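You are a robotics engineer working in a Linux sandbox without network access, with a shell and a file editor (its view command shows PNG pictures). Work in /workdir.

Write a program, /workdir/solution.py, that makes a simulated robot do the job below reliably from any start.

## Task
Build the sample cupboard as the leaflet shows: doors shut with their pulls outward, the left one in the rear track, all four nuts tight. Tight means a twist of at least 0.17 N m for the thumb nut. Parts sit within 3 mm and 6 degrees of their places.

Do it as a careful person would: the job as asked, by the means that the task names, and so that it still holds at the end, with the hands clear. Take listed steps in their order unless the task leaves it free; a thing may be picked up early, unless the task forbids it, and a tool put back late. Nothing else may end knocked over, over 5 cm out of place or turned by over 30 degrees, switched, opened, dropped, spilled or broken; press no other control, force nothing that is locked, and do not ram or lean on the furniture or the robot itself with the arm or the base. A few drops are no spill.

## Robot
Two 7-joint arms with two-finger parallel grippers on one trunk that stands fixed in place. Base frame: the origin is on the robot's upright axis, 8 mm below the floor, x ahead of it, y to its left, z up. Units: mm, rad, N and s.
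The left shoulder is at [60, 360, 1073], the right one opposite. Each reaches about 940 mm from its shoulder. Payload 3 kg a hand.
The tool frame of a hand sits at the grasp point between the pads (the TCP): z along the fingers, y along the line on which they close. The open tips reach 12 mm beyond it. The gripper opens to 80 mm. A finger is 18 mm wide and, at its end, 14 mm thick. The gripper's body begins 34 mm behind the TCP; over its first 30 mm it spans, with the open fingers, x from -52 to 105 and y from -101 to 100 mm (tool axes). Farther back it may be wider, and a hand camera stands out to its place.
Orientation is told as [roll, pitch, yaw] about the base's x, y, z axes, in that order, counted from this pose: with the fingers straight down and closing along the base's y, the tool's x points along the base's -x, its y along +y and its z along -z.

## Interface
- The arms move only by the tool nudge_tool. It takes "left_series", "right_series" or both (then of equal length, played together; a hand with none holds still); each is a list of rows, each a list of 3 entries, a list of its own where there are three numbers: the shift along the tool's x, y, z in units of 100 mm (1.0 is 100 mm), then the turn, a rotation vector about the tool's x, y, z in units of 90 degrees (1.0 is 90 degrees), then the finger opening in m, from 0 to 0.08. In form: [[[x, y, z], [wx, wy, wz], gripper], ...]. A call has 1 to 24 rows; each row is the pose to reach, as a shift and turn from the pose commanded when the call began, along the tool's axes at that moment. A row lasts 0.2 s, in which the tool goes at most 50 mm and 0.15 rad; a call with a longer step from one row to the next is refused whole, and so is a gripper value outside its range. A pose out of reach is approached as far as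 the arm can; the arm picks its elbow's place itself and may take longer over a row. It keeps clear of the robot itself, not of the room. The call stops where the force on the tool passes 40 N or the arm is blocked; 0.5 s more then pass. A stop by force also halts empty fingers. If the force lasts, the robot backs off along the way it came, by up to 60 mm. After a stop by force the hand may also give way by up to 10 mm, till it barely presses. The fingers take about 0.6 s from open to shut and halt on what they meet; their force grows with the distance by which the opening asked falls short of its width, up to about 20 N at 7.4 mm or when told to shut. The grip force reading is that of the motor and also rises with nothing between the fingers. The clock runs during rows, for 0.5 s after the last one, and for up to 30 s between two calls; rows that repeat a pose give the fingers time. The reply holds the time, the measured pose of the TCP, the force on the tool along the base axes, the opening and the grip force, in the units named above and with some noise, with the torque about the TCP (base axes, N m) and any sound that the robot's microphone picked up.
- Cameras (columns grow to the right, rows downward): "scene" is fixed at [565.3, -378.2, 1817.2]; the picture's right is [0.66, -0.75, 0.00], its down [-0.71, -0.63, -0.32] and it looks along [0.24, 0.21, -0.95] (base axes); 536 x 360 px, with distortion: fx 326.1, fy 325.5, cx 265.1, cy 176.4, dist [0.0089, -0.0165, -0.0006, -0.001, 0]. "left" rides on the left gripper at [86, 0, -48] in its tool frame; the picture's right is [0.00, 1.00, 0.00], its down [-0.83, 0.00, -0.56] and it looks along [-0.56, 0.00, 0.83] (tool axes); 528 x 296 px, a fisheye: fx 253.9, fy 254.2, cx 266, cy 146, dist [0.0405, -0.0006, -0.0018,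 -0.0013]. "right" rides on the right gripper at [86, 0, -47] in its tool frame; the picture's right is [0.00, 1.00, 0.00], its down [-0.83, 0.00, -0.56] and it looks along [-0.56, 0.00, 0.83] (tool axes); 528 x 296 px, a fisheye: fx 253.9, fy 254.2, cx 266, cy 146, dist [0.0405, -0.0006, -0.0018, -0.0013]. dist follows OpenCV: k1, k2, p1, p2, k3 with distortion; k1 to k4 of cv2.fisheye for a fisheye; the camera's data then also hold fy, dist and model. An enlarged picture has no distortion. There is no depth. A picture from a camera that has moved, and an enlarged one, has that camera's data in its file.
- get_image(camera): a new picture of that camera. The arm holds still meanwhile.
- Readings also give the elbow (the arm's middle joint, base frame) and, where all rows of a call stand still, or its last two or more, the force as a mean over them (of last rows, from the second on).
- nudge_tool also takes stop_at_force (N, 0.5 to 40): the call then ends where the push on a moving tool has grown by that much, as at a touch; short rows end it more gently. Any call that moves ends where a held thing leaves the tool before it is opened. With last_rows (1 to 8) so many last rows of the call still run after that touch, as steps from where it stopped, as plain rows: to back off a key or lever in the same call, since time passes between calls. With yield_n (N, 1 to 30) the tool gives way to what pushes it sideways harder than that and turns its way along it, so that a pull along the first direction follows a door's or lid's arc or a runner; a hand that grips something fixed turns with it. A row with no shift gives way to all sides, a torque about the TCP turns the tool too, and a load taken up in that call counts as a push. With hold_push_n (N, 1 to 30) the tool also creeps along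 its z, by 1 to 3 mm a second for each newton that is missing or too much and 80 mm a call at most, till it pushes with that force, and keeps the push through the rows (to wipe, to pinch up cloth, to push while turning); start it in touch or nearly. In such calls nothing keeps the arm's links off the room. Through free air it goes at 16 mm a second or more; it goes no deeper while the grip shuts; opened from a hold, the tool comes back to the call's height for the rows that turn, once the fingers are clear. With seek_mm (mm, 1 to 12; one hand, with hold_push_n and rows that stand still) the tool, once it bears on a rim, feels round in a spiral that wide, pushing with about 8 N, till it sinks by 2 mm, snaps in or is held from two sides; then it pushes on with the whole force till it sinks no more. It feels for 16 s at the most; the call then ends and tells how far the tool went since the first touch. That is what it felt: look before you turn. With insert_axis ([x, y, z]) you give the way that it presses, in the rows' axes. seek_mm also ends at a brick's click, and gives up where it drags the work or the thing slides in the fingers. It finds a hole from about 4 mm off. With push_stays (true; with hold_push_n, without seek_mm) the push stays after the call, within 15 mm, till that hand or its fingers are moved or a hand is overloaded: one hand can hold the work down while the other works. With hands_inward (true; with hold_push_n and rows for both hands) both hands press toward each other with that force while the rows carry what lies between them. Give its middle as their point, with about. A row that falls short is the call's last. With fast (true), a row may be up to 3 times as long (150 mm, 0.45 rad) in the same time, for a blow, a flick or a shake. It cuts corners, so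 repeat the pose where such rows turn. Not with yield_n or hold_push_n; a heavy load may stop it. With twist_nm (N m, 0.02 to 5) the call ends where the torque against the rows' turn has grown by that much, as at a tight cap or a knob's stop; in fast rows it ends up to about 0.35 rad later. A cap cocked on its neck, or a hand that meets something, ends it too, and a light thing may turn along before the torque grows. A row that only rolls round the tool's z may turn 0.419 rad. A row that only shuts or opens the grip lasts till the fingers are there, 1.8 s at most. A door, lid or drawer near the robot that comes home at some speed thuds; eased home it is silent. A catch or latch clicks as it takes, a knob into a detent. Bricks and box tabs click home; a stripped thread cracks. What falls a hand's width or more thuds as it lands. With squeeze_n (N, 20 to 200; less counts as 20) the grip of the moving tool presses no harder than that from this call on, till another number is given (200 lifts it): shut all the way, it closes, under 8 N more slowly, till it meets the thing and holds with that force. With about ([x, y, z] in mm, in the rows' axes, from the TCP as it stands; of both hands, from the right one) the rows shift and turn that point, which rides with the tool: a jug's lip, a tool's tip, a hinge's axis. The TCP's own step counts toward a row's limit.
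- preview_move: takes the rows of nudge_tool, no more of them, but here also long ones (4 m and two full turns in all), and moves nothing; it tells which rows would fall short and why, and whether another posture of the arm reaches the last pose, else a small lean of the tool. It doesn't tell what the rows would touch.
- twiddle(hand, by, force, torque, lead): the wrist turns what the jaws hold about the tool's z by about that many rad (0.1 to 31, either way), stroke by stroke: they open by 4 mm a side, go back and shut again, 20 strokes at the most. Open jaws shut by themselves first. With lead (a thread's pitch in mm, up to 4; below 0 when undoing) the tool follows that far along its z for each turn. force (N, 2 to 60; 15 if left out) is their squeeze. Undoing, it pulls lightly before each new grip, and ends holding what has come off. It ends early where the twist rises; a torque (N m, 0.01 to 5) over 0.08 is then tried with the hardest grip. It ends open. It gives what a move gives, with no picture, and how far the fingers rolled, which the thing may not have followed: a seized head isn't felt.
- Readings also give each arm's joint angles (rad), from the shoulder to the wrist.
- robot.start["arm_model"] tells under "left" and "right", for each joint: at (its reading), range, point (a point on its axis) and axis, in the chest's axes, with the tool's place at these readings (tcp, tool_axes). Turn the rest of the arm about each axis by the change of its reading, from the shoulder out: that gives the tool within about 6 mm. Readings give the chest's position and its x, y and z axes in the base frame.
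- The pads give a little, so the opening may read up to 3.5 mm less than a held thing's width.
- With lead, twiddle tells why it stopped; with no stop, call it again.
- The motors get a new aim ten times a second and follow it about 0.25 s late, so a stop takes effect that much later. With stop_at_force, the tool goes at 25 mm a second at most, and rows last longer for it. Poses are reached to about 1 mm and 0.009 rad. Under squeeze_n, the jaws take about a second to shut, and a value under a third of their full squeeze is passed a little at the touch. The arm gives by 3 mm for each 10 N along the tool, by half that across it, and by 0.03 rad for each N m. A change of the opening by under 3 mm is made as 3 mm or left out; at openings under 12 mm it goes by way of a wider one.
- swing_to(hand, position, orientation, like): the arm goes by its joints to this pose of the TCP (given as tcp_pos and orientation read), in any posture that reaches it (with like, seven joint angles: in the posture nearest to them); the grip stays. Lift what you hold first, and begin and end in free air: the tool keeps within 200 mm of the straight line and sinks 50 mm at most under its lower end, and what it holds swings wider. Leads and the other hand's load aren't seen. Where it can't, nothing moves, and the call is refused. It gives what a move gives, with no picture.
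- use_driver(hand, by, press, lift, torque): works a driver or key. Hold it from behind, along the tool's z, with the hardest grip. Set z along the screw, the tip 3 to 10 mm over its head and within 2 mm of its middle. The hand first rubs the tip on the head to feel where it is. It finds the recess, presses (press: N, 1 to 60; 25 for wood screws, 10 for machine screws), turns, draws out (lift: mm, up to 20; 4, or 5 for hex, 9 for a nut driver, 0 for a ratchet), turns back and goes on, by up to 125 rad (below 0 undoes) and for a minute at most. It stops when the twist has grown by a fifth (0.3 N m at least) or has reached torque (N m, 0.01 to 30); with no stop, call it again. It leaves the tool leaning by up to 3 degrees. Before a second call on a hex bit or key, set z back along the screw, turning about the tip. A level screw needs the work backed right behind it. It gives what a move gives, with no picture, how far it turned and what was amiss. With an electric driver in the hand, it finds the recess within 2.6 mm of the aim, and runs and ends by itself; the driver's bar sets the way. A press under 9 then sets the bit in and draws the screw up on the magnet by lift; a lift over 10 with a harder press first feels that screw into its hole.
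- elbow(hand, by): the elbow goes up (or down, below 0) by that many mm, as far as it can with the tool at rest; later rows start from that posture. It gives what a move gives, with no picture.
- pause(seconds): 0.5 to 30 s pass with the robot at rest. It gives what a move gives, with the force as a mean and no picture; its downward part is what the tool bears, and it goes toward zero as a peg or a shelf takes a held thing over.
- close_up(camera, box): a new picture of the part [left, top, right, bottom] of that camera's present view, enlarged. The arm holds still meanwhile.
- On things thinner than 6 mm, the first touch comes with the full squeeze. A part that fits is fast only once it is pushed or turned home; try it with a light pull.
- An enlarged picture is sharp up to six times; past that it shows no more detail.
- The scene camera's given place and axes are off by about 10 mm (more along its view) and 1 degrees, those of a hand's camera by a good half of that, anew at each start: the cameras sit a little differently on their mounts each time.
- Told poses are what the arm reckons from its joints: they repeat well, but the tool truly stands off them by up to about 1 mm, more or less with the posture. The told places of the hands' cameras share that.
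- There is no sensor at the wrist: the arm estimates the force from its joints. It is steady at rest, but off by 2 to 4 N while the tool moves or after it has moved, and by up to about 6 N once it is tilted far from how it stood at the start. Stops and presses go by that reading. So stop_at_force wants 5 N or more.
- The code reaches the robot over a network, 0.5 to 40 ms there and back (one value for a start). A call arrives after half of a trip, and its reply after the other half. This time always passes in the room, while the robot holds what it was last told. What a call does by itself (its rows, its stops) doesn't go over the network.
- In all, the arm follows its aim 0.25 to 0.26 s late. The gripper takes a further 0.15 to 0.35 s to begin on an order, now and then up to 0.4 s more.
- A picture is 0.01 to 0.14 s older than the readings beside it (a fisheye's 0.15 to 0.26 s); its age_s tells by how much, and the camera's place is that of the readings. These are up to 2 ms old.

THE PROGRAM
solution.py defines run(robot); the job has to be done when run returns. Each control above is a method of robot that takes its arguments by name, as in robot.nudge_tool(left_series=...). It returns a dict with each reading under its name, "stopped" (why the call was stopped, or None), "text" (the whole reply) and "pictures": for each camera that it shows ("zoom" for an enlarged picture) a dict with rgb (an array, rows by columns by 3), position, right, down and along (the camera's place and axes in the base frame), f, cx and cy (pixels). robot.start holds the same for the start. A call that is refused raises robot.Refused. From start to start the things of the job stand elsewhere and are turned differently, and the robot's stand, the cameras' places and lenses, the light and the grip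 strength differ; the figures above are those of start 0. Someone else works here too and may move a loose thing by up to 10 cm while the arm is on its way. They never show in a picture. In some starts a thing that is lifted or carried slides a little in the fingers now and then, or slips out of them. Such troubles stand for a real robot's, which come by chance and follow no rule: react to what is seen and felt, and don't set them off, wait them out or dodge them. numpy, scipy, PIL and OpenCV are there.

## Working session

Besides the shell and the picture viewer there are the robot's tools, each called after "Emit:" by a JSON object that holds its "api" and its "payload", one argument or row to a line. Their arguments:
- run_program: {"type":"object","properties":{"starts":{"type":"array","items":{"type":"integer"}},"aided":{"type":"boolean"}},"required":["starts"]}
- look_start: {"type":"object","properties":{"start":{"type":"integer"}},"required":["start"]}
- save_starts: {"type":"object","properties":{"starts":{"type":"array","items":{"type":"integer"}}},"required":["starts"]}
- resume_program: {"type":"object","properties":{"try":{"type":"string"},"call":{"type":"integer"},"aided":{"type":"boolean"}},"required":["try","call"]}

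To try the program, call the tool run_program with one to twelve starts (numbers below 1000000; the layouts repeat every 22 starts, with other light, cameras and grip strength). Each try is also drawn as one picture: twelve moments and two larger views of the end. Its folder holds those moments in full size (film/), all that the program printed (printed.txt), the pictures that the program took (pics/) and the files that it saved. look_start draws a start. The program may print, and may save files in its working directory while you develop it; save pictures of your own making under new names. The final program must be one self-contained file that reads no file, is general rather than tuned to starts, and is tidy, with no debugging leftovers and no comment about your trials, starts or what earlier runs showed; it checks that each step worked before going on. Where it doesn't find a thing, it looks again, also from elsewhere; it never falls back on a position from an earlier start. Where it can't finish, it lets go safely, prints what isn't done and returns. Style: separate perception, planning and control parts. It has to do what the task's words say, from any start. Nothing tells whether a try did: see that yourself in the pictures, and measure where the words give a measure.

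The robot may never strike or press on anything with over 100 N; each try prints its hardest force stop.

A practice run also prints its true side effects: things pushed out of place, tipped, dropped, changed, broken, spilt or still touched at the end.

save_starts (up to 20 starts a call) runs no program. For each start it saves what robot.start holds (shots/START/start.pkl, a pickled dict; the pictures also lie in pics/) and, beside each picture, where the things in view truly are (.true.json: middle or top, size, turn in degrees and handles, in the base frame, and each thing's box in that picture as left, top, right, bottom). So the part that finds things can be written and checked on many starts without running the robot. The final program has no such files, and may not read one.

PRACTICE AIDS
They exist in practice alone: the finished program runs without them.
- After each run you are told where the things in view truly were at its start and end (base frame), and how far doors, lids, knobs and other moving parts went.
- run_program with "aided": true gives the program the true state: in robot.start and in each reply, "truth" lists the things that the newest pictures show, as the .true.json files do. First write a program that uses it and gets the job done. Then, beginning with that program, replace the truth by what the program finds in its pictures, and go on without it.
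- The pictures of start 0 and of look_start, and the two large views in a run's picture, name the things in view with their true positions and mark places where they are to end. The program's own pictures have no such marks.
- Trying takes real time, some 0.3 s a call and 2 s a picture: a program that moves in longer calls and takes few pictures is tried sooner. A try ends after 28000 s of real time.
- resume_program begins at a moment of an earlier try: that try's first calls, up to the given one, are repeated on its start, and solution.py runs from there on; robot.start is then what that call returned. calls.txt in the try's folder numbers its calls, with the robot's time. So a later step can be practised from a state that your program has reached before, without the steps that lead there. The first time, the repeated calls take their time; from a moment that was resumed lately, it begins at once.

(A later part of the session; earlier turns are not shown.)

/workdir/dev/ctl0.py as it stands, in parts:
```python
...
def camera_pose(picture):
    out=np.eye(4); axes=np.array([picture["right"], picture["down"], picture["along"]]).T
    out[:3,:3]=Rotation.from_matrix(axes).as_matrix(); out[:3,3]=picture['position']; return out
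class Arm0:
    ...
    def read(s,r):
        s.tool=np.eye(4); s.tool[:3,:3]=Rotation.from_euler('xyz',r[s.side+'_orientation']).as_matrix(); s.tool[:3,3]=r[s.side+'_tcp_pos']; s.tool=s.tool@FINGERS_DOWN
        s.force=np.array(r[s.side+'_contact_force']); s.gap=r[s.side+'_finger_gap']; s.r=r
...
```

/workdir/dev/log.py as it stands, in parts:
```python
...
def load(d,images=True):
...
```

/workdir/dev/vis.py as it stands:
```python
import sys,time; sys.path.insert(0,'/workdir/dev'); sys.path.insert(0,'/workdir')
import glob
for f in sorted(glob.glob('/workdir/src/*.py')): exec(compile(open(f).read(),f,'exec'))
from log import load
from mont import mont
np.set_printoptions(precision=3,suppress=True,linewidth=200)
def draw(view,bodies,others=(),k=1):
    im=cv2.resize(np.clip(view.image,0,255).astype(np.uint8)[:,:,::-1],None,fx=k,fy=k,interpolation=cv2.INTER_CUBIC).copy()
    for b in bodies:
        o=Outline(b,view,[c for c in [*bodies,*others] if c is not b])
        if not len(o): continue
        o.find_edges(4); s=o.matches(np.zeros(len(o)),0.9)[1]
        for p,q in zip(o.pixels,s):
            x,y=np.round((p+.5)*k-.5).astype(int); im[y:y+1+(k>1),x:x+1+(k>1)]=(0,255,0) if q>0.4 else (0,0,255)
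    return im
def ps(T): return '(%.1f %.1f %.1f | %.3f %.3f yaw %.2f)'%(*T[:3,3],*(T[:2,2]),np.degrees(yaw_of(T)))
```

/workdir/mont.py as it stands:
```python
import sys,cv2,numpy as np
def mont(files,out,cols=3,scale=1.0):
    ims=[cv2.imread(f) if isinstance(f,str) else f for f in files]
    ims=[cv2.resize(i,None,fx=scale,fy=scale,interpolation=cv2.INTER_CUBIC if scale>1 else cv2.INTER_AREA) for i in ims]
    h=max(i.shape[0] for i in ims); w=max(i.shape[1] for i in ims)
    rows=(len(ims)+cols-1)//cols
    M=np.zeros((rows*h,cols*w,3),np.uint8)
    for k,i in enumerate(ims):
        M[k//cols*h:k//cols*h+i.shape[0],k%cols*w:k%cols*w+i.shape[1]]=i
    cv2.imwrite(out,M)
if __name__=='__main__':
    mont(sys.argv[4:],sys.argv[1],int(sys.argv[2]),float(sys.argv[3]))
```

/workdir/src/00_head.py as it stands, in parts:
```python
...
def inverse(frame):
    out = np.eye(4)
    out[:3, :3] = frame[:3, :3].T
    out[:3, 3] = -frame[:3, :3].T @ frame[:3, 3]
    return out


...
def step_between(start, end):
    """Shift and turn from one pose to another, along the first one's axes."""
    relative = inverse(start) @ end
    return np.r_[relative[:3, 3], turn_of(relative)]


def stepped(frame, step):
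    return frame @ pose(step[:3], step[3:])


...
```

Emit:
{"api": "run_program", "payload": {
  "starts": [0,1,2,3,4,5,6,7,8,9,10],
  "aided": true
}}

```text
start 0: the program ran to its end; ended at 45 s after 60 calls; force stops 0; side effects: none; picture: runs/007_start0/film.png
truly, at the start (base frame, mm): cupboard base middle [741.0, -80.0, 832.0], turned 90.0 degrees; corner post middle [648.0, -310.0, 825.0], turned -84.0 degrees; corner post middle [708.0, -303.0, 825.0], turned -84.0 degrees; corner post middle [767.0, -297.0, 825.0], turned -84.0 degrees; corner post middle [827.0, -290.0, 825.0], turned -84.0 degrees; back panel middle [886.0, 240.0, 821.0], turned -94.0 degrees; side panel middle [751.0, 169.0, 821.0], turned -94.0 degrees; sliding door middle [766.0, 310.0, 820.0], turned -94.0 degrees; side panel middle [813.0, 165.0, 821.0], turned -94.0 degrees; sliding door middle [828.0, 306.0, 820.0], turned -94.0 degrees; divider panel middle [698.0, 223.0, 791.0], turned -94.0 degrees; lipped shelf middle [905.0, -84.0, 760.0], turned -96.0 degrees; cupboard top middle [792.0, -472.0, 781.0], turned 179.0 degrees; thumb nut middle [612.0, 65.0, 756.0], turned 121.0 degrees; thumb nut middle [632.0, -10.0, 756.0], turned -81.0 degrees; thumb nut middle [606.0, -98.0, 756.0], turned -122.0 degrees
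truly, at the end (base frame, mm): cupboard base middle [741.0, -80.0, 832.0], turned 90.0 degrees; corner post middle [648.0, -310.0, 825.0], turned -84.0 degrees; corner post middle [708.0, -303.0, 825.0], turned -84.0 degrees; corner post middle [767.0, -297.0, 825.0], turned -84.0 degrees; corner post middle [827.0, -290.0, 825.0], turned -84.0 degrees; back panel middle [886.0, 240.0, 821.0], turned -94.0 degrees; side panel middle [751.0, 169.0, 821.0], turned -94.0 degrees; sliding door middle [766.0, 310.0, 820.0], turned -94.0 degrees; side panel middle [813.0, 165.0, 821.0], turned -94.0 degrees; sliding door middle [828.0, 306.0, 820.0], turned -94.0 degrees; divider panel middle [698.0, 223.0, 791.0], turned -94.0 degrees; lipped shelf middle [905.0, -84.0, 760.0], turned -96.0 degrees; cupboard top middle [792.0, -472.0, 781.0], turned 179.0 degrees; thumb nut middle [612.0, 65.0, 756.0], turned 121.0 degrees; thumb nut middle [632.0, -10.0, 756.0], turned -81.0 degrees; thumb nut middle [606.0, -98.0, 756.0], turned -122.0 degrees
STOP left None bow: [-70.1, -375.8, 1372.1]
left joints allow a turn about the tool's z of: [3.665, -2.094]
chest position: [-0.2, -0.2, 1073.0]
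chest axes: [[1.0, 0.0, 0.0], [0.0, 1.0, 0.0002], [0.0, -0.0002, 1.0]]
STOP right None ow: [-86.0, -334.9, 1364.0]
right joints allow a turn about the tool's z of: [2.793, -5.061]
chest position: [-0.3, -0.0, 1073.0]
chest axes: [[1.0, 0.0, 0.0001], [0.0, 1.0, 0.0], [-0.0001, 0.0, 1.0]]
real 49 clock 45.0 t0 6759

start 1: the program ran to its end; ended at 46 s after 60 calls; force stops 0; side effects: none; picture: runs/007_start1/film.png
truly, at the start (base frame, mm): cupboard base middle [700.0, -54.0, 823.0], turned -91.0 degrees; corner post middle [563.0, -280.0, 815.0], turned -98.0 degrees; corner post middle [623.0, -288.0, 815.0], turned -98.0 degrees; corner post middle [682.0, -296.0, 815.0], turned -98.0 degrees; corner post middle [742.0, -304.0, 815.0], turned -98.0 degrees; back panel middle [815.0, 253.0, 812.0], turned -94.0 degrees; side panel middle [679.0, 184.0, 812.0], turned -94.0 degrees; sliding door middle [696.0, 325.0, 810.0], turned -94.0 degrees; side panel middle [741.0, 179.0, 812.0], turned -94.0 degrees; sliding door middle [758.0, 320.0, 810.0], turned -94.0 degrees; divider panel middle [627.0, 238.0, 781.0], turned -94.0 degrees; lipped shelf middle [843.0, -48.0, 750.0], turned -95.0 degrees; cupboard top middle [675.0, -459.0, 771.0], turned 157.0 degrees; thumb nut middle [569.0, 112.0, 746.0], turned 36.0 degrees; thumb nut middle [575.0, -45.0, 746.0], turned -94.0 degrees; thumb nut middle [541.0, -111.0, 746.0], turned 177.0 degrees
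truly, at the end (base frame, mm): cupboard base middle [700.0, -54.0, 823.0], turned -91.0 degrees; corner post middle [563.0, -280.0, 815.0], turned -98.0 degrees; corner post middle [623.0, -288.0, 815.0], turned -98.0 degrees; corner post middle [682.0, -296.0, 815.0], turned -98.0 degrees; corner post middle [742.0, -304.0, 815.0], turned -98.0 degrees; back panel middle [815.0, 253.0, 812.0], turned -94.0 degrees; side panel middle [679.0, 184.0, 812.0], turned -94.0 degrees; sliding door middle [696.0, 325.0, 810.0], turned -94.0 degrees; side panel middle [741.0, 179.0, 812.0], turned -94.0 degrees; sliding door middle [758.0, 320.0, 810.0], turned -94.0 degrees; divider panel middle [627.0, 238.0, 781.0], turned -94.0 degrees; lipped shelf middle [843.0, -48.0, 750.0], turned -95.0 degrees; cupboard top middle [675.0, -459.0, 771.0], turned 157.0 degrees; thumb nut middle [569.0, 112.0, 746.0], turned 36.0 degrees; thumb nut middle [575.0, -45.0, 746.0], turned -94.0 degrees; thumb nut middle [541.0, -111.0, 746.0], turned 177.0 degrees
STOP left None lbow: [-74.0, -364.1, 1371.1]
left joints allow a turn about the tool's z of: [3.665, -2.094]
chest position: [0.1, -0.2, 1073.0]
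chest axes: [[1.0, -0.0001, 0.0], [0.0001, 1.0, 0.0], [0.0, 0.0, 1.0]]
real 52 clock 45.6 t0 6742

start 2: the program ran to its end; ended at 45 s after 60 calls; force stops 0; side effects: none; picture: runs/007_start2/film.png
truly, at the start (base frame, mm): cupboard base middle [714.0, 8.0, 832.0], turned -94.0 degrees; corner post middle [666.0, -248.0, 824.0], turned -80.0 degrees; corner post middle [725.0, -237.0, 824.0], turned -80.0 degrees; corner post middle [784.0, -227.0, 824.0], turned -80.0 degrees; corner post middle [843.0, -216.0, 824.0], turned -80.0 degrees; back panel middle [878.0, 344.0, 821.0], turned -79.0 degrees; side panel middle [766.0, 241.0, 821.0], turned -79.0 degrees; sliding door middle [745.0, 381.0, 819.0], turned -79.0 degrees; side panel middle [827.0, 253.0, 821.0], turned -79.0 degrees; sliding door middle [806.0, 393.0, 819.0], turned -79.0 degrees; divider panel middle [702.0, 279.0, 790.0], turned -79.0 degrees; lipped shelf middle [858.0, 9.0, 759.0], turned -94.0 degrees; cupboard top middle [699.0, -389.0, 780.0], turned -177.0 degrees; thumb nut middle [600.0, 205.0, 755.0], turned 133.0 degrees; thumb nut middle [590.0, 114.0, 755.0], turned 12.0 degrees; thumb nut middle [568.0, -104.0, 755.0], turned -163.0 degrees
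truly, at the end (base frame, mm): cupboard base middle [714.0, 8.0, 832.0], turned -94.0 degrees; corner post middle [666.0, -248.0, 824.0], turned -80.0 degrees; corner post middle [725.0, -237.0, 824.0], turned -80.0 degrees; corner post middle [784.0, -227.0, 824.0], turned -80.0 degrees; corner post middle [843.0, -216.0, 824.0], turned -80.0 degrees; back panel middle [878.0, 344.0, 821.0], turned -79.0 degrees; side panel middle [766.0, 241.0, 821.0], turned -79.0 degrees; sliding door middle [745.0, 381.0, 819.0], turned -79.0 degrees; side panel middle [827.0, 253.0, 821.0], turned -79.0 degrees; sliding door middle [806.0, 393.0, 819.0], turned -79.0 degrees; divider panel middle [702.0, 279.0, 790.0], turned -79.0 degrees; lipped shelf middle [858.0, 9.0, 759.0], turned -94.0 degrees; cupboard top middle [699.0, -389.0, 780.0], turned -177.0 degrees; thumb nut middle [600.0, 205.0, 755.0], turned 133.0 degrees; thumb nut middle [590.0, 114.0, 755.0], turned 12.0 degrees; thumb nut middle [568.0, -104.0, 755.0], turned -163.0 degrees
STOP left None -63.9, -393.1, 1372.9]
left joints allow a turn about the tool's z of: [3.665, -2.094]
chest position: [-0.2, 0.1, 1072.9]
chest axes: [[1.0, -0.0001, 0.0001], [0.0001, 1.0, 0.0], [-0.0001, 0.0, 1.0]]
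STOP right None .0 mm and 0.035 rad)
right joints allow a turn about the tool's z of: [2.094, -3.665]
chest position: [-0.2, -0.1, 1072.9]
chest axes: [[1.0, 0.0, 0.0001], [0.0, 1.0, 0.0002], [-0.0001, -0.0002, 1.0]]
real 51 clock 44.7 t0 6743

start 3: the program ran to its end; ended at 45 s after 60 calls; force stops 0; side effects: none; picture: runs/007_start3/film.png
truly, at the start (base frame, mm): cupboard base middle [697.0, 224.0, 815.0], turned -74.0 degrees; corner post middle [659.0, 13.0, 808.0], turned -76.0 degrees; corner post middle [717.0, 28.0, 808.0], turned -76.0 degrees; corner post middle [775.0, 42.0, 808.0], turned -76.0 degrees; corner post middle [834.0, 56.0, 808.0], turned -76.0 degrees; back panel middle [705.0, 606.0, 805.0], turned -82.0 degrees; side panel middle [586.0, 509.0, 805.0], turned -82.0 degrees; sliding door middle [574.0, 651.0, 803.0], turned -82.0 degrees; side panel middle [648.0, 517.0, 805.0], turned -82.0 degrees; sliding door middle [635.0, 659.0, 803.0], turned -82.0 degrees; divider panel middle [524.0, 551.0, 774.0], turned -82.0 degrees; lipped shelf middle [844.0, 310.0, 743.0], turned -73.0 degrees; cupboard top middle [811.0, -122.0, 764.0], turned 176.0 degrees; thumb nut middle [524.0, 369.0, 739.0], turned 6.0 degrees; thumb nut middle [594.0, 408.0, 739.0], turned -50.0 degrees; thumb nut middle [558.0, 255.0, 739.0], turned 66.0 degrees
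truly, at the end (base frame, mm): cupboard base middle [697.0, 224.0, 815.0], turned -74.0 degrees; corner post middle [659.0, 13.0, 808.0], turned -76.0 degrees; corner post middle [717.0, 28.0, 808.0], turned -76.0 degrees; corner post middle [775.0, 42.0, 808.0], turned -76.0 degrees; corner post middle [834.0, 56.0, 808.0], turned -76.0 degrees; back panel middle [705.0, 606.0, 805.0], turned -82.0 degrees; side panel middle [586.0, 509.0, 805.0], turned -82.0 degrees; sliding door middle [574.0, 651.0, 803.0], turned -82.0 degrees; side panel middle [648.0, 517.0, 805.0], turned -82.0 degrees; sliding door middle [635.0, 659.0, 803.0], turned -82.0 degrees; divider panel middle [524.0, 551.0, 774.0], turned -82.0 degrees; lipped shelf middle [844.0, 310.0, 743.0], turned -73.0 degrees; cupboard top middle [811.0, -122.0, 764.0], turned 176.0 degrees; thumb nut middle [524.0, 369.0, 739.0], turned 6.0 degrees; thumb nut middle [594.0, 408.0, 739.0], turned -50.0 degrees; thumb nut middle [558.0, 255.0, 739.0], turned 66.0 degrees
STOP right None ched; short by 32.0 mm and 0.105 rad)
right joints allow a turn about the tool's z of: [1.92, -3.665]
chest position: [0.0, 0.1, 1072.9]
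chest axes: [[1.0, 0.0, 0.0], [0.0, 1.0, 0.0], [0.0, 0.0, 1.0]]
real 48 clock 45.2 t0 6771

start 4: the program ran to its end; ended at 47 s after 60 calls; force stops 0; side effects: none; picture: runs/007_start4/film.png
truly, at the start (base frame, mm): cupboard base middle [593.0, -25.0, 831.0], turned -99.0 degrees; corner post middle [540.0, -276.0, 823.0], turned -96.0 degrees; corner post middle [600.0, -282.0, 823.0], turned -96.0 degrees; corner post middle [659.0, -288.0, 823.0], turned -96.0 degrees; corner post middle [719.0, -295.0, 823.0], turned -96.0 degrees; back panel middle [826.0, 248.0, 820.0], turned -103.0 degrees; side panel middle [681.0, 200.0, 820.0], turned -103.0 degrees; sliding door middle [720.0, 337.0, 818.0], turned -103.0 degrees; side panel middle [741.0, 186.0, 820.0], turned -103.0 degrees; sliding door middle [780.0, 323.0, 818.0], turned -103.0 degrees; divider panel middle [638.0, 262.0, 789.0], turned -103.0 degrees; lipped shelf middle [747.0, -78.0, 758.0], turned -109.0 degrees; cupboard top middle [564.0, -409.0, 779.0], turned 173.0 degrees; thumb nut middle [487.0, 155.0, 754.0], turned 82.0 degrees; thumb nut middle [486.0, 4.0, 754.0], turned -20.0 degrees; thumb nut middle [462.0, -140.0, 754.0], turned 84.0 degrees
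truly, at the end (base frame, mm): cupboard base middle [593.0, -25.0, 831.0], turned -99.0 degrees; corner post middle [540.0, -276.0, 823.0], turned -96.0 degrees; corner post middle [600.0, -282.0, 823.0], turned -96.0 degrees; corner post middle [659.0, -288.0, 823.0], turned -96.0 degrees; corner post middle [719.0, -295.0, 823.0], turned -96.0 degrees; back panel middle [826.0, 248.0, 820.0], turned -103.0 degrees; side panel middle [681.0, 200.0, 820.0], turned -103.0 degrees; sliding door middle [720.0, 337.0, 818.0], turned -103.0 degrees; side panel middle [741.0, 186.0, 820.0], turned -103.0 degrees; sliding door middle [780.0, 323.0, 818.0], turned -103.0 degrees; divider panel middle [638.0, 262.0, 789.0], turned -103.0 degrees; lipped shelf middle [747.0, -78.0, 758.0], turned -109.0 degrees; cupboard top middle [564.0, -409.0, 779.0], turned 173.0 degrees; thumb nut middle [487.0, 155.0, 754.0], turned 82.0 degrees; thumb nut middle [486.0, 4.0, 754.0], turned -20.0 degrees; thumb nut middle [462.0, -140.0, 754.0], turned 84.0 degrees
real 51 clock 46.8 t0 6742

start 5: the program ran to its end; ended at 48 s after 60 calls; force stops 0; side effects: none; picture: runs/007_start5/film.png
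truly, at the start (base frame, mm): cupboard base middle [577.0, -193.0, 816.0], turned -102.0 degrees; corner post middle [400.0, -384.0, 809.0], turned -101.0 degrees; corner post middle [458.0, -396.0, 809.0], turned -101.0 degrees; corner post middle [517.0, -408.0, 809.0], turned -101.0 degrees; corner post middle [576.0, -420.0, 809.0], turned -101.0 degrees; back panel middle [743.0, 140.0, 805.0], turned -88.0 degrees; side panel middle [616.0, 56.0, 805.0], turned -88.0 degrees; sliding door middle [617.0, 198.0, 804.0], turned -88.0 degrees; side panel middle [678.0, 58.0, 805.0], turned -88.0 degrees; sliding door middle [679.0, 200.0, 804.0], turned -88.0 degrees; divider panel middle [558.0, 104.0, 775.0], turned -88.0 degrees; lipped shelf middle [721.0, -264.0, 744.0], turned -110.0 degrees; cupboard top middle [497.0, -563.0, 765.0], turned 170.0 degrees; thumb nut middle [484.0, -64.0, 740.0], turned 51.0 degrees; thumb nut middle [485.0, -125.0, 740.0], turned -92.0 degrees; thumb nut middle [429.0, -192.0, 740.0], turned -162.0 degrees
truly, at the end (base frame, mm): cupboard base middle [577.0, -193.0, 816.0], turned -102.0 degrees; corner post middle [400.0, -384.0, 809.0], turned -101.0 degrees; corner post middle [458.0, -396.0, 809.0], turned -101.0 degrees; corner post middle [517.0, -408.0, 809.0], turned -101.0 degrees; corner post middle [576.0, -420.0, 809.0], turned -101.0 degrees; back panel middle [743.0, 140.0, 805.0], turned -88.0 degrees; side panel middle [616.0, 56.0, 805.0], turned -88.0 degrees; sliding door middle [617.0, 198.0, 804.0], turned -88.0 degrees; side panel middle [678.0, 58.0, 805.0], turned -88.0 degrees; sliding door middle [679.0, 200.0, 804.0], turned -88.0 degrees; divider panel middle [558.0, 104.0, 775.0],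 turned -88.0 degrees; lipped shelf middle [721.0, -264.0, 744.0], turned -110.0 degrees; cupboard top middle [497.0, -563.0, 765.0], turned 170.0 degrees; thumb nut middle [484.0, -64.0, 740.0], turned 51.0 degrees; thumb nut middle [485.0, -125.0, 740.0], turned -92.0 degrees; thumb nut middle [429.0, -192.0, 740.0], turned -162.0 degrees
STOP left None : [-80.0, -335.1, 1367.1]
left joints allow a turn about the tool's z of: [4.189, 0.0]
chest position: [0.0, -0.1, 1073.1]
chest axes: [[1.0, -0.0001, 0.0001], [0.0001, 1.0, 0.0], [-0.0001, 0.0, 1.0]]
real 51 clock 47.5 t0 6759

start 6: the program ran to its end; ended at 49 s after 60 calls; force stops 0; side effects: none; picture: runs/007_start6/film.png
truly, at the start (base frame, mm): cupboard base middle [607.0, 161.0, 834.0], turned -81.0 degrees; corner post middle [569.0, -92.0, 826.0], turned -90.0 degrees; corner post middle [629.0, -92.0, 826.0], turned -90.0 degrees; corner post middle [689.0, -92.0, 826.0], turned -90.0 degrees; corner post middle [749.0, -92.0, 826.0], turned -90.0 degrees; back panel middle [695.0, 474.0, 823.0], turned -86.0 degrees; side panel middle [571.0, 385.0, 823.0], turned -86.0 degrees; sliding door middle [567.0, 527.0, 821.0], turned -86.0 degrees; side panel middle [633.0, 389.0, 823.0], turned -86.0 degrees; sliding door middle [628.0, 531.0, 821.0], turned -86.0 degrees; divider panel middle [512.0, 430.0, 792.0], turned -86.0 degrees; lipped shelf middle [738.0, 156.0, 761.0], turned -82.0 degrees; cupboard top middle [728.0, -236.0, 782.0], turned -165.0 degrees; thumb nut middle [446.0, 233.0, 757.0], turned 169.0 degrees; thumb nut middle [466.0, 184.0, 757.0], turned -20.0 degrees; thumb nut middle [419.0, 168.0, 757.0], turned -85.0 degrees
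truly, at the end (base frame, mm): cupboard base middle [607.0, 161.0, 834.0], turned -81.0 degrees; corner post middle [569.0, -92.0, 826.0], turned -90.0 degrees; corner post middle [629.0, -92.0, 826.0], turned -90.0 degrees; corner post middle [689.0, -92.0, 826.0], turned -90.0 degrees; corner post middle [749.0, -92.0, 826.0], turned -90.0 degrees; back panel middle [695.0, 474.0, 823.0], turned -86.0 degrees; side panel middle [571.0, 385.0, 823.0], turned -86.0 degrees; sliding door middle [567.0, 527.0, 821.0], turned -86.0 degrees; side panel middle [633.0, 389.0, 823.0], turned -86.0 degrees; sliding door middle [628.0, 531.0, 821.0], turned -86.0 degrees; divider panel middle [512.0, 430.0, 792.0], turned -86.0 degrees; lipped shelf middle [738.0, 156.0, 761.0], turned -82.0 degrees; cupboard top middle [728.0, -236.0, 782.0], turned -165.0 degrees; thumb nut middle [446.0, 233.0, 757.0], turned 169.0 degrees; thumb nut middle [466.0, 184.0, 757.0], turned -20.0 degrees; thumb nut middle [419.0, 168.0, 757.0], turned -85.0 degrees
STOP right None rt by 15.0 mm and 0.052 rad)
right joints allow a turn about the tool's z of: [2.094, -3.665]
chest position: [0.3, -0.0, 1072.9]
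chest axes: [[1.0, 0.0, -0.0001], [0.0, 1.0, 0.0], [0.0001, 0.0, 1.0]]
real 48 clock 49.0 t0 6773

start 7: the program ran to its end; ended at 43 s after 60 calls; force stops 0; side effects: none; picture: runs/007_start7/film.png
truly, at the start (base frame, mm): cupboard base middle [627.0, 83.0, 827.0], turned -77.0 degrees; corner post middle [585.0, -166.0, 819.0], turned -71.0 degrees; corner post middle [642.0, -146.0, 819.0], turned -71.0 degrees; corner post middle [699.0, -126.0, 819.0], turned -71.0 degrees; corner post middle [755.0, -107.0, 819.0], turned -71.0 degrees; back panel middle [592.0, 455.0, 816.0], turned -62.0 degrees; side panel middle [515.0, 323.0, 816.0], turned -62.0 degrees; sliding door middle [453.0, 451.0, 814.0], turned -62.0 degrees; side panel middle [570.0, 352.0, 816.0], turned -62.0 degrees; sliding door middle [508.0, 480.0, 814.0], turned -62.0 degrees; divider panel middle [442.0, 340.0, 785.0], turned -62.0 degrees; lipped shelf middle [753.0, 129.0, 754.0], turned -80.0 degrees; cupboard top middle [711.0, -289.0, 775.0], turned -173.0 degrees; thumb nut middle [485.0, 212.0, 750.0], turned 128.0 degrees; thumb nut middle [477.0, 150.0, 750.0], turned -124.0 degrees; thumb nut middle [496.0, 92.0, 750.0], turned 72.0 degrees
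truly, at the end (base frame, mm): cupboard base middle [627.0, 83.0, 827.0], turned -77.0 degrees; corner post middle [585.0, -166.0, 819.0], turned -71.0 degrees; corner post middle [642.0, -146.0, 819.0], turned -71.0 degrees; corner post middle [699.0, -126.0, 819.0], turned -71.0 degrees; corner post middle [755.0, -107.0, 819.0], turned -71.0 degrees; back panel middle [592.0, 455.0, 816.0], turned -62.0 degrees; side panel middle [515.0, 323.0, 816.0], turned -62.0 degrees; sliding door middle [453.0, 451.0, 814.0], turned -62.0 degrees; side panel middle [570.0, 352.0, 816.0], turned -62.0 degrees; sliding door middle [508.0, 480.0, 814.0], turned -62.0 degrees; divider panel middle [442.0, 340.0, 785.0], turned -62.0 degrees; lipped shelf middle [753.0, 129.0, 754.0], turned -80.0 degrees; cupboard top middle [711.0, -289.0, 775.0], turned -173.0 degrees; thumb nut middle [485.0, 212.0, 750.0], turned 128.0 degrees; thumb nut middle [477.0, 150.0, 750.0], turned -124.0 degrees; thumb nut middle [496.0, 92.0, 750.0], turned 72.0 degrees
real 51 clock 43.2 t0 6742

start 8: the program ran to its end; ended at 45 s after 60 calls; force stops 0; side effects: none; picture: runs/007_start8/film.png
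truly, at the start (base frame, mm): cupboard base middle [725.0, 74.0, 817.0], turned -86.0 degrees; corner post middle [653.0, -151.0, 809.0], turned -85.0 degrees; corner post middle [713.0, -146.0, 809.0], turned -85.0 degrees; corner post middle [772.0, -141.0, 809.0], turned -85.0 degrees; corner post middle [832.0, -135.0, 809.0], turned -85.0 degrees; back panel middle [860.0, 422.0, 806.0], turned -95.0 degrees; side panel middle [724.0, 353.0, 806.0], turned -95.0 degrees; sliding door middle [742.0, 494.0, 804.0], turned -95.0 degrees; side panel middle [786.0, 348.0, 806.0], turned -95.0 degrees; sliding door middle [804.0, 489.0, 804.0], turned -95.0 degrees; divider panel middle [672.0, 408.0, 775.0], turned -95.0 degrees; lipped shelf middle [857.0, 120.0, 744.0], turned -86.0 degrees; cupboard top middle [759.0, -263.0, 765.0], turned -177.0 degrees; thumb nut middle [596.0, 240.0, 740.0], turned -115.0 degrees; thumb nut middle [611.0, 133.0, 740.0], turned -79.0 degrees; thumb nut middle [556.0, 61.0, 740.0], turned 10.0 degrees
truly, at the end (base frame, mm): cupboard base middle [725.0, 74.0, 817.0], turned -86.0 degrees; corner post middle [653.0, -151.0, 809.0], turned -85.0 degrees; corner post middle [713.0, -146.0, 809.0], turned -85.0 degrees; corner post middle [772.0, -141.0, 809.0], turned -85.0 degrees; corner post middle [832.0, -135.0, 809.0], turned -85.0 degrees; back panel middle [860.0, 422.0, 806.0], turned -95.0 degrees; side panel middle [724.0, 353.0, 806.0], turned -95.0 degrees; sliding door middle [742.0, 494.0, 804.0], turned -95.0 degrees; side panel middle [786.0, 348.0, 806.0], turned -95.0 degrees; sliding door middle [804.0, 489.0, 804.0], turned -95.0 degrees; divider panel middle [672.0, 408.0, 775.0], turned -95.0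 degrees; lipped shelf middle [857.0, 120.0, 744.0], turned -86.0 degrees; cupboard top middle [759.0, -263.0, 765.0], turned -177.0 degrees; thumb nut middle [596.0, 240.0, 740.0], turned -115.0 degrees; thumb nut middle [611.0, 133.0, 740.0], turned -79.0 degrees; thumb nut middle [556.0, 61.0, 740.0], turned 10.0 degrees
STOP right None ed; short by 35.0 mm and 0.105 rad)
right joints allow a turn about the tool's z of: [2.094, -3.665]
chest position: [0.0, -0.1, 1073.1]
chest axes: [[1.0, 0.0, 0.0], [0.0, 1.0, 0.0], [0.0, 0.0, 1.0]]
real 50 clock 44.6 t0 6757

start 9: the program ran to its end; ended at 45 s after 60 calls; force stops 0; side effects: none; picture: runs/007_start9/film.png
truly, at the start (base frame, mm): cupboard base middle [740.0, -52.0, 815.0], turned -99.0 degrees; corner post middle [625.0, -262.0, 808.0], turned -97.0 degrees; corner post middle [684.0, -269.0, 808.0], turned -97.0 degrees; corner post middle [744.0, -277.0, 808.0], turned -97.0 degrees; corner post middle [803.0, -285.0, 808.0], turned -97.0 degrees; back panel middle [901.0, 294.0, 804.0], turned -86.0 degrees; side panel middle [777.0, 205.0, 804.0], turned -86.0 degrees; sliding door middle [773.0, 347.0, 803.0], turned -86.0 degrees; side panel middle [839.0, 210.0, 804.0], turned -86.0 degrees; sliding door middle [835.0, 352.0, 803.0], turned -86.0 degrees; divider panel middle [718.0, 251.0, 774.0], turned -86.0 degrees; lipped shelf middle [903.0, -89.0, 743.0], turned -95.0 degrees; cupboard top middle [731.0, -468.0, 764.0], turned -178.0 degrees; thumb nut middle [586.0, 51.0, 739.0], turned -34.0 degrees; thumb nut middle [604.0, -7.0, 739.0], turned 101.0 degrees; thumb nut middle [612.0, -102.0, 739.0], turned -83.0 degrees
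truly, at the end (base frame, mm): cupboard base middle [740.0, -52.0, 815.0], turned -99.0 degrees; corner post middle [625.0, -262.0, 808.0], turned -97.0 degrees; corner post middle [684.0, -269.0, 808.0], turned -97.0 degrees; corner post middle [744.0, -277.0, 808.0], turned -97.0 degrees; corner post middle [803.0, -285.0, 808.0], turned -97.0 degrees; back panel middle [901.0, 294.0, 804.0], turned -86.0 degrees; side panel middle [777.0, 205.0, 804.0], turned -86.0 degrees; sliding door middle [773.0, 347.0, 803.0], turned -86.0 degrees; side panel middle [839.0, 210.0, 804.0], turned -86.0 degrees; sliding door middle [835.0, 352.0, 803.0], turned -86.0 degrees; divider panel middle [718.0, 251.0, 774.0], turned -86.0 degrees; lipped shelf middle [903.0, -89.0, 743.0], turned -95.0 degrees; cupboard top middle [731.0, -468.0, 764.0], turned -178.0 degrees; thumb nut middle [586.0, 51.0, 739.0], turned -34.0 degrees; thumb nut middle [604.0, -7.0, 739.0], turned 101.0 degrees; thumb nut middle [612.0, -102.0, 739.0], turned -83.0 degrees
STOP left None [-73.9, -360.9, 1371.1]
left joints allow a turn about the tool's z of: [3.84, -2.094]
chest position: [0.0, -0.2, 1072.9]
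chest axes: [[1.0, 0.0, -0.0001], [0.0, 1.0, 0.0001], [0.0001, -0.0001, 1.0]]
STOP right None 7.0 mm and 0.017 rad)
right joints allow a turn about the tool's z of: [2.094, -3.665]
chest position: [0.0, -0.0, 1072.9]
chest axes: [[1.0, 0.0001, -0.0001], [-0.0001, 1.0, 0.0], [0.0001, 0.0, 1.0]]
real 50 clock 44.5 t0 6757

start 10: the program ran to its end; ended at 44 s after 60 calls; force stops 0; side effects: none; picture: runs/007_start10/film.png
truly, at the start (base frame, mm): cupboard base middle [660.0, 159.0, 833.0], turned -81.0 degrees; corner post middle [681.0, -71.0, 826.0], turned -76.0 degrees; corner post middle [739.0, -56.0, 826.0], turned -76.0 degrees; corner post middle [797.0, -42.0, 826.0], turned -76.0 degrees; corner post middle [855.0, -27.0, 826.0], turned -76.0 degrees; back panel middle [735.0, 506.0, 822.0], turned -74.0 degrees; side panel middle [632.0, 392.0, 822.0], turned -74.0 degrees; sliding door middle [598.0, 530.0, 821.0], turned -74.0 degrees; side panel middle [692.0, 410.0, 822.0], turned -74.0 degrees; sliding door middle [658.0, 548.0, 821.0], turned -74.0 degrees; divider panel middle [565.0, 424.0, 792.0], turned -74.0 degrees; lipped shelf middle [802.0, 153.0, 761.0], turned -76.0 degrees; cupboard top middle [760.0, -257.0, 782.0], turned -161.0 degrees; thumb nut middle [465.0, 333.0, 757.0], turned -164.0 degrees; thumb nut middle [523.0, 104.0, 757.0], turned 81.0 degrees; thumb nut middle [564.0, 50.0, 757.0], turned -92.0 degrees
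truly, at the end (base frame, mm): cupboard base middle [660.0, 159.0, 833.0], turned -81.0 degrees; corner post middle [681.0, -71.0, 826.0], turned -76.0 degrees; corner post middle [739.0, -56.0, 826.0], turned -76.0 degrees; corner post middle [797.0, -42.0, 826.0], turned -76.0 degrees; corner post middle [855.0, -27.0, 826.0], turned -76.0 degrees; back panel middle [735.0, 506.0, 822.0], turned -74.0 degrees; side panel middle [632.0, 392.0, 822.0], turned -74.0 degrees; sliding door middle [598.0, 530.0, 821.0], turned -74.0 degrees; side panel middle [692.0, 410.0, 822.0], turned -74.0 degrees; sliding door middle [658.0, 548.0, 821.0], turned -74.0 degrees; divider panel middle [565.0, 424.0, 792.0], turned -74.0 degrees; lipped shelf middle [802.0, 153.0, 761.0], turned -76.0 degrees; cupboard top middle [760.0, -257.0, 782.0], turned -161.0 degrees; thumb nut middle [465.0, 333.0, 757.0], turned -164.0 degrees; thumb nut middle [523.0, 104.0, 757.0], turned 81.0 degrees; thumb nut middle [564.0, 50.0, 757.0], turned -92.0 degrees
STOP right None rt by 36.0 mm and 0.122 rad)
right joints allow a turn about the tool's z of: [1.92, -3.665]
chest position: [-0.0, -0.2, 1073.0]
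chest axes: [[1.0, 0.0, 0.0], [0.0, 1.0, 0.0001], [0.0, -0.0001, 1.0]]
real 48 clock 44.1 t0 6774
```

```bash
cd /workdir && cat > dev/e1.py <<'E'
exec(open('/workdir/dev/ctl0.py').read())
def tool(r,s):
    T=np.eye(4); T[:3,:3]=Rotation.from_euler('xyz',r[s+'_orientation']).as_matrix(); T[:3,3]=r[s+'_tcp_pos']; return T@FINGERS_DOWN
for S in [0,4,3]:
    log=load(f'runs/007_start{S}',False); r0=log[0][2]
    aim={s:tool(r0,s) for s in SIDES}; mount={s:inverse(aim[s])@camera_pose(r0['pictures'][s]) for s in SIDES}
    print('start',S)
    for i,(n,kw,r) in enumerate(log[1:],1):
        if n=='nudge_tool':
            s='left' if 'left_series' in kw else 'right'; row=kw[s+'_series'][-1]
            st=np.r_[np.array(row[0])*100,np.array(row[1])*np.pi/2]
            aim[s]=stepped(aim[s],st); T=tool(r,s)
            if i+1<len(log) and log[i+1][0]=='close_up' and log[i+1][1]['camera']==s: T=camera_pose(log[i+1][2]['pictures']['zoom'])@inverse(mount[s])
            e=step_between(aim[s],T); k=np.array([1,1,1,1e3,1e3,1e3])
            big=np.linalg.norm(e[:3])>6
            if S==4 or big: print(s[0],len(kw[s+'_series']),np.round(st*k,1),'err',np.round(e*k,1),np.round(r[s+'_joint angles'],2) if big else '',[k for k in r if 'reach' in k or 'short' in k], r['text'][-420:-190] if big else '')
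            if big: aim[s]=tool(r,s)
E
python3 dev/e1.py; python3 mont.py /tmp/a.png 4 0.75 $(ls runs/007_start9/pics/*zoom.png | sed -n '1,8p;9p;12p;14p;16p')
```

```text
start 0
l 5 [-205.2    0.   -20.3    0.   650.    -0. ] err [  33.5    0.2   31.5   -0.6 -141.6   -3.6] [ 0.53  0.99  0.15  0.51 -0.12  1.86  0.03] ['left hand out of reach, approached as far as the arm can'] on: [0.0, -0.047, 0.0]
right_contact_force: [-0.6, -1.2, 1.2]
right_moment: [0.04, -0.11, 0.03]
right_finger_gap: 80.2
right_grip_force: 0.1
right_joint angles: [0.194, -0.665, 0.113, 2.367, 0.058, 1.391, 0.276]
right_elbow: [-70.
r 7 [ 233.2  -48.8 -147.8  355.7  -72.5  169. ] err [ 3.6 -1.4  5.3 -4.9 -9.   2. ] [-0.02 -0.71  0.27  2.4   0.17  1.38  0.17] [] 05, -0.059, -0.002]
right_contact_force: [0.2, -0.2, 0.5]
right_moment: [-0.25, -0.02, -0.07]
right_finger_gap: 39.9
right_grip_force: 0.0
right_joint angles: [-0.021, -0.712, 0.271, 2.395, 0.173, 1.384, 0.166]
right_elbow: [-86.0
start 4
l 2 [  0.    0.  -50.2   0.    0.    0. ] err [ 0.  -0.2  0.1  0.   0.   0. ]  [] 
l 4 [142.1  32.2 -50.    0.  -50.    2. ] err [-0.6 -0.1 -0.3 -3.1  1.  -2. ]  [] 
r 4 [   0.     0.  -136.5    0.     0.     0. ] err [ 0.3 -0.2 -0.6  0.  -2.   0. ]  [] 
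r 4 [126.7  68.5 -50.    0.  -50.    0. ] err [-0.8 -0.4  0.8  1.1 -1.   2. ]  [] 
l 5 [ -24.6 -147.9  125.4   15.6   48.4  625.4] err [ 0.6 -0.5 -0.6  2.3  0.2 -0.9]  [] 
l 6 [ -75.8  -38.4   60.    -0.     0.  -800. ] err [ 0.9  0.4 -0.4  2.4 -4.   0.6]  [] 
l 13 [ -74.    82.2  -10.    -0.     0.  1700. ] err [-0.4 -0.2 -0.4 -2.6  3.4  1. ]  [] 
l 3 [ -30.4   36.6  -50.  -348.8   35.  -198. ] err [-0.3 -0.3 -0.3 -4.1 -4.7 -3.6]  [] 
l 6 [  65.9 -163.2   14.9  228.4 -162.6 -735.5] err [-0.2  0.5 -0.2 -3.9 -0.3 -3.2]  [] 
l 5 [-205.2    0.   -20.3    0.   650.    -0. ] err [ 0.4 -0.1 -0.7 -2.8 -6.  -1.6]  [] 
l 4 [  78.7  -25.8   39.4  380.3 -380.3 -135. ] err [ 1.1  0.3 -0.4  4.  -0.1  1.8]  [] 
l 6 [ 155.2  109.4 -171.9 -355.2 -123.2 -412.6] err [-1.3 -0.3  0.1  0.1 -4.   2. ]  [] 
r 5 [ -17.4  108.6  125.   -14.    48.7 -561. ] err [ 0.3 -0.5  0.3  1.2  0.8 -1.5]  [] 
r 6 [-75.8  38.4  60.    0.   -0.  800. ] err [ 0.1 -0.6  0.2 -0.3  2.5  3.8]  [] 
r 13 [  -74.    -82.2   -10.      0.      0.  -1700. ] err [-0.3  0.5  0.4 -1.8  1.  -1.1]  [] 
r 3 [-30.4 -36.6 -50.  348.8  35.  198. ] err [ 0.1 -0.1 -0.3 -2.8 -1.5  1.4]  [] 
r 6 [  65.9  163.2   14.9 -228.4 -162.6  735.5] err [ 0.3 -0.3  0.5  2.9 -4.4  6.2]  [] 
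r 5 [-205.2   -0.   -20.3   -0.   650.     0. ] err [ 0.2  0.  -0.1 -1.7  2.4 -0.3]  [] 
r 4 [  78.7   25.8   39.4 -380.3 -380.3  135. ] err [ 0.7 -0.3  0.6 -0.5 -4.5 -0.4]  [] 
r 1 [-0.7 -0.2  1.7  3.3 -8.2 -0. ] err [-0.4 -0.1 -0.4 -1.3  7.2 -1.7]  [] 
r 2 [-0.6  0.1 -1.6  1.2  1.2  7.9] err [ 0.1  0.1  0.1 -2.6  3.2 -1. ]  [] 
r 1 [ 0.3  0.5 -1.5 11.3 -9.6  5.5] err [-0.1  0.2  0.5  1.9 -1.1 -2.3]  [] 
r 2 [-0.3 -0.9 -0.7 -3.4  1.9 -0.6] err [-0.1  0.3  0.7  5.4 -2.9 -2.3]  [] 
r 1 [ 0.4 -0.5 -0.  -1.3  1.2 -3.2] err [ 0.3 -0.2 -0.  -2.  -2.8  0.9]  [] 
r 2 [-0.1  0.1 -0.4  1.5  0.3  1.5] err [ 0.5 -0.1  0.4 -3.5 -3.  -0.2]  [] 
r 1 [ 0.3 -0.3 -0.2 -0.3  1.1  1.3] err [ 0.3  0.1  0.6 -3.2 -4.1 -1.5]  [] 
r 2 [-0.2 -0.2 -0.2 -0.9 -0.4 -0.2] err [ 0.4  0.4  0.9 -2.3 -3.8 -1.3]  [] 
r 5 [ 124.3  -84.4 -159.7  345.2 -100.   334.9] err [ 0.8  0.1  0.7 -1.8 -8.   4. ]  [] 
start 3
r 5 [-205.2    0.   -20.3    0.   650.     0. ] err [  53.6    0.6   49.6   -1.8 -229.    -0.2] [ 0.55  1.09  0.68  0.49 -0.58  1.77  0.12] ['right hand out of reach, approached as far as the arm can'] 
right_grip_force: 0.1
right_joint angles: [0.552, 1.094, 0.682, 0.494, -0.579, 1.768, 0.117]
right_elbow: [296.9, -153.1, 1161.1]
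right hand out of reach, approached as far as the arm can: row 4 (row 4: the arm is stretched; shor
```

View /tmp/a.png

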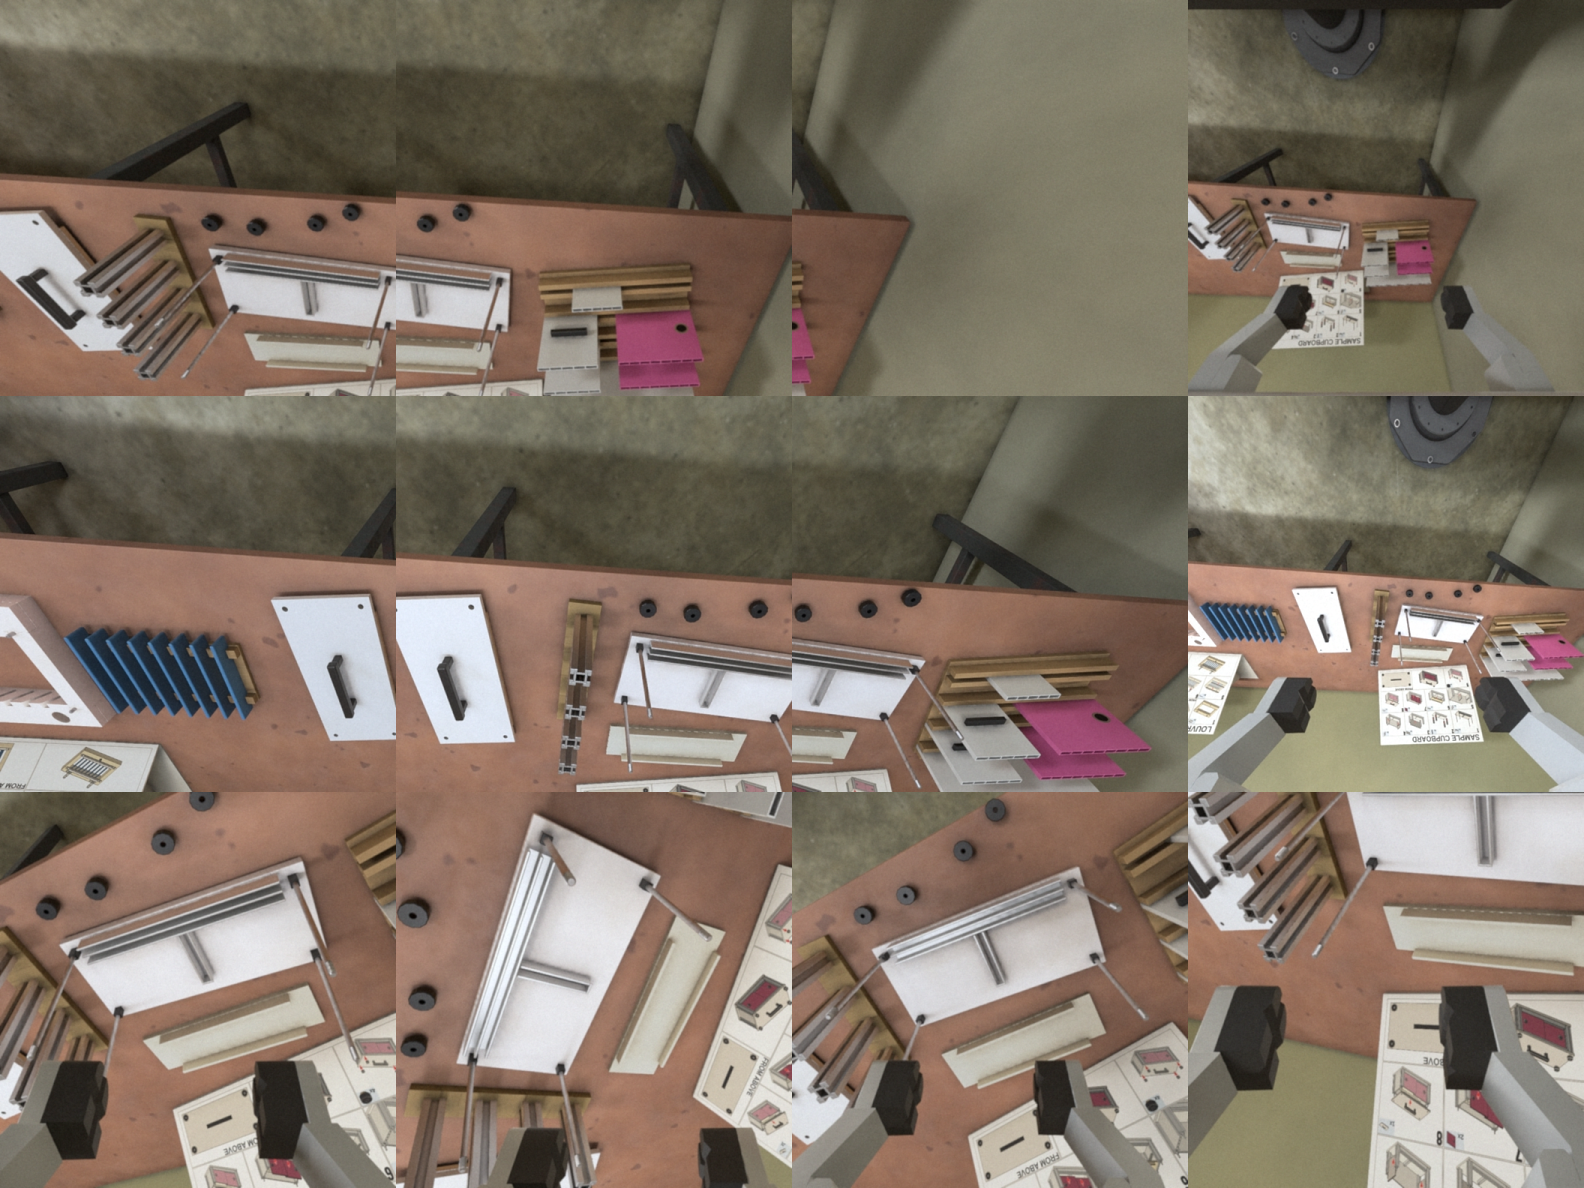

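```bash
cd /workdir && cat > dev/e2.py <<'E'
exec(open('/workdir/dev/ctl0.py').read())
def tool(r,s):
    T=np.eye(4); T[:3,:3]=Rotation.from_euler('xyz',r[s+'_orientation']).as_matrix(); T[:3,3]=r[s+'_tcp_pos']; return T@FINGERS_DOWN
k=np.array([1,1,1,1e3,1e3,1e3]); D=[];N=[]
for S in range(11):
    log=load(f'runs/007_start{S}',False); r0=log[0][2]; s='right'
    mount=inverse(tool(r0,s))@camera_pose(r0['pictures'][s]); prev=None; d=[];nn=[]
    for i,(n,kw,r) in enumerate(log[1:-1],1):
        if n=='nudge_tool' and 'right_series' in kw and log[i+1][0]=='close_up' and log[i+1][1]['camera']==s and isinstance(log[i+1][2],dict):
            row=kw[s+'_series'][-1]; st=np.r_[np.array(row[0])*100,np.array(row[1])*np.pi/2]
            T=camera_pose(log[i+1][2]['pictures']['zoom'])@inverse(mount)
            nn.append(step_between(T,tool(r,s))*k)
            if np.linalg.norm(st[:3])<8: d.append(np.r_[st*k,(step_between(prev,T)-st)*k])
            prev=T
    if len(d)==8: D.append(d)
    N.append(np.std(nn,0))
D=np.array(D); print(D.shape)
for j in range(8): print(j,np.sqrt((D[:,j]**2).mean(0)).round(2))
print('reading noise',np.mean(N,0))
print(D[0].round(2)); print(D[3].round(2))
for a,b in ((1,4),(5,8)):
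    X=D[:,a:b].reshape(-1,12); print([round(float(X[:,i]@X[:,6+i]/(X[:,i]@X[:,i])),2) for i in range(6)])
print(log[-3][2]['text'])
E
python3 dev/e2.py
```

```text
(11, 8, 12)
0 [1.02 1.16 1.19 4.78 6.12 3.29 0.49 0.28 0.47 3.84 4.52 2.91]
1 [0.91 0.86 0.75 6.63 4.01 4.39 0.43 0.37 0.49 3.23 3.96 3.  ]
2 [0.89 1.11 0.84 5.43 4.4  5.65 0.41 0.38 0.39 3.52 3.45 3.47]
3 [0.79 0.92 0.81 4.04 4.74 4.29 0.45 0.33 0.56 4.08 3.77 3.74]
4 [0.34 0.35 0.39 1.24 1.51 1.58 0.31 0.41 0.47 2.55 1.48 1.62]
5 [0.32 0.3  0.28 1.4  1.14 1.3  0.29 0.34 0.43 1.37 1.65 2.72]
6 [0.33 0.28 0.3  1.3  1.26 1.7  0.23 0.27 0.32 1.32 1.5  2.66]
7 [0.31 0.24 0.21 1.3  1.14 1.88 0.29 0.41 0.2  1.35 1.57 2.72]
reading noise [0.155 0.156 0.166 0.78  0.651 0.592]
[[ 0.13 -0.13  0.64  0.52 -2.68  1.81 -0.18  0.2  -0.51  0.42  3.91 -2.24]
 [ 1.3   0.95 -0.7  -6.33 -3.12  0.21 -0.41  0.27  0.87  2.1  -7.4   5.65]
 [-2.33 -0.22 -1.25 -3.66 -2.72 -1.58  0.45  0.42 -0.55  3.85  2.85  1.44]
 [ 0.41  1.04 -0.13  6.83 -3.33  1.76  0.11 -0.03  0.37 -7.27  3.25 -1.85]
 [ 0.27  0.03 -0.22 -1.38 -0.69  0.33 -0.27 -0.03  0.22  1.34  0.69 -0.33]
 [-0.3  -0.06 -0.05  0.81  0.32  0.53  0.3   0.06  0.05 -0.82 -0.28 -0.54]
 [-0.2  -0.04  0.24  2.24 -1.89  2.27  0.19  0.04 -0.24 -2.23  1.85 -2.27]
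 [ 0.4   0.23  0.08 -0.47  2.19  2.94 -0.4  -0.23 -0.08  0.47 -2.19 -2.94]]
[[ 2.04 -2.56  0.42 -2.84 -2.26 -1.08 -0.07  0.11 -0.7   0.42  3.65  0.59]
 [-2.02 -0.23 -0.87 16.61  1.13 -1.76  0.44 -0.4   0.85 -7.67 -2.71  1.07]
 [-0.28 -0.67 -1.06 -1.95  2.41 -1.19 -0.28  0.09 -0.44  2.08 -2.65  1.18]
 [ 0.96 -0.2   0.02  7.73  2.73 -2.53  0.13  0.3  -0.38  2.26  6.46 -3.44]
 [-0.05  0.16  0.58 -0.4  -0.37  1.5   0.3   0.21  0.71  0.38  0.44 -1.76]
 [-0.27 -0.09  0.26  0.87  0.14  1.01  0.23  0.02 -0.51 -0.93 -0.31 -0.97]
 [-0.85  0.31 -0.29 -2.5   0.41  1.05 -0.35  0.29  0.1   2.65 -2.62  6.7 ]
 [-0.13 -0.32  0.01 -0.08  2.11  1.12 -0.01  0.17 -0.2  -0.08 -2.58 -0.91]]
[-0.15, 0.01, -0.07, -0.29, -0.05, -0.31]
[-0.18, -0.52, -0.51, -1.01, -0.89, 0.08]
clock: 41.8
left_tcp_pos: [399.9, 240.1, 1199.7]
left_orientation: [0.0, -0.049, 0.0]
left_contact_force: [-0.6, 0.4, -0.3]
left_moment: [-0.3, 0.06, 0.06]
left_finger_gap: 40.0
left_grip_force: 0.0
left_joint angles: [0.01, -0.686, 0.248, 2.365, 0.15, 1.4, 0.187]
left_elbow: [-77.9, 341.1, 1368.0]
right_tcp_pos: [547.6, 94.5, 1081.2]
right_orientation: [0.363, -0.005, 0.51]
right_contact_force: [0.7, 1.6, -0.6]
right_moment: [-0.13, 0.07, -0.08]
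right_finger_gap: 40.0
right_grip_force: 0.1
right_joint angles: [0.003, 0.424, 0.782, 1.656, 0.066, 1.091, 0.187]
right_elbow: [242.8, -301.0, 1336.9]
right joints allow a turn about the tool's z of: [1.92, -4.363]
chest position: [-0.0, -0.1, 1073.0]
chest axes: [[1.0, 0.0, 0.0], [0.0, 1.0, 0.0], [0.0, 0.0, 1.0]]
```

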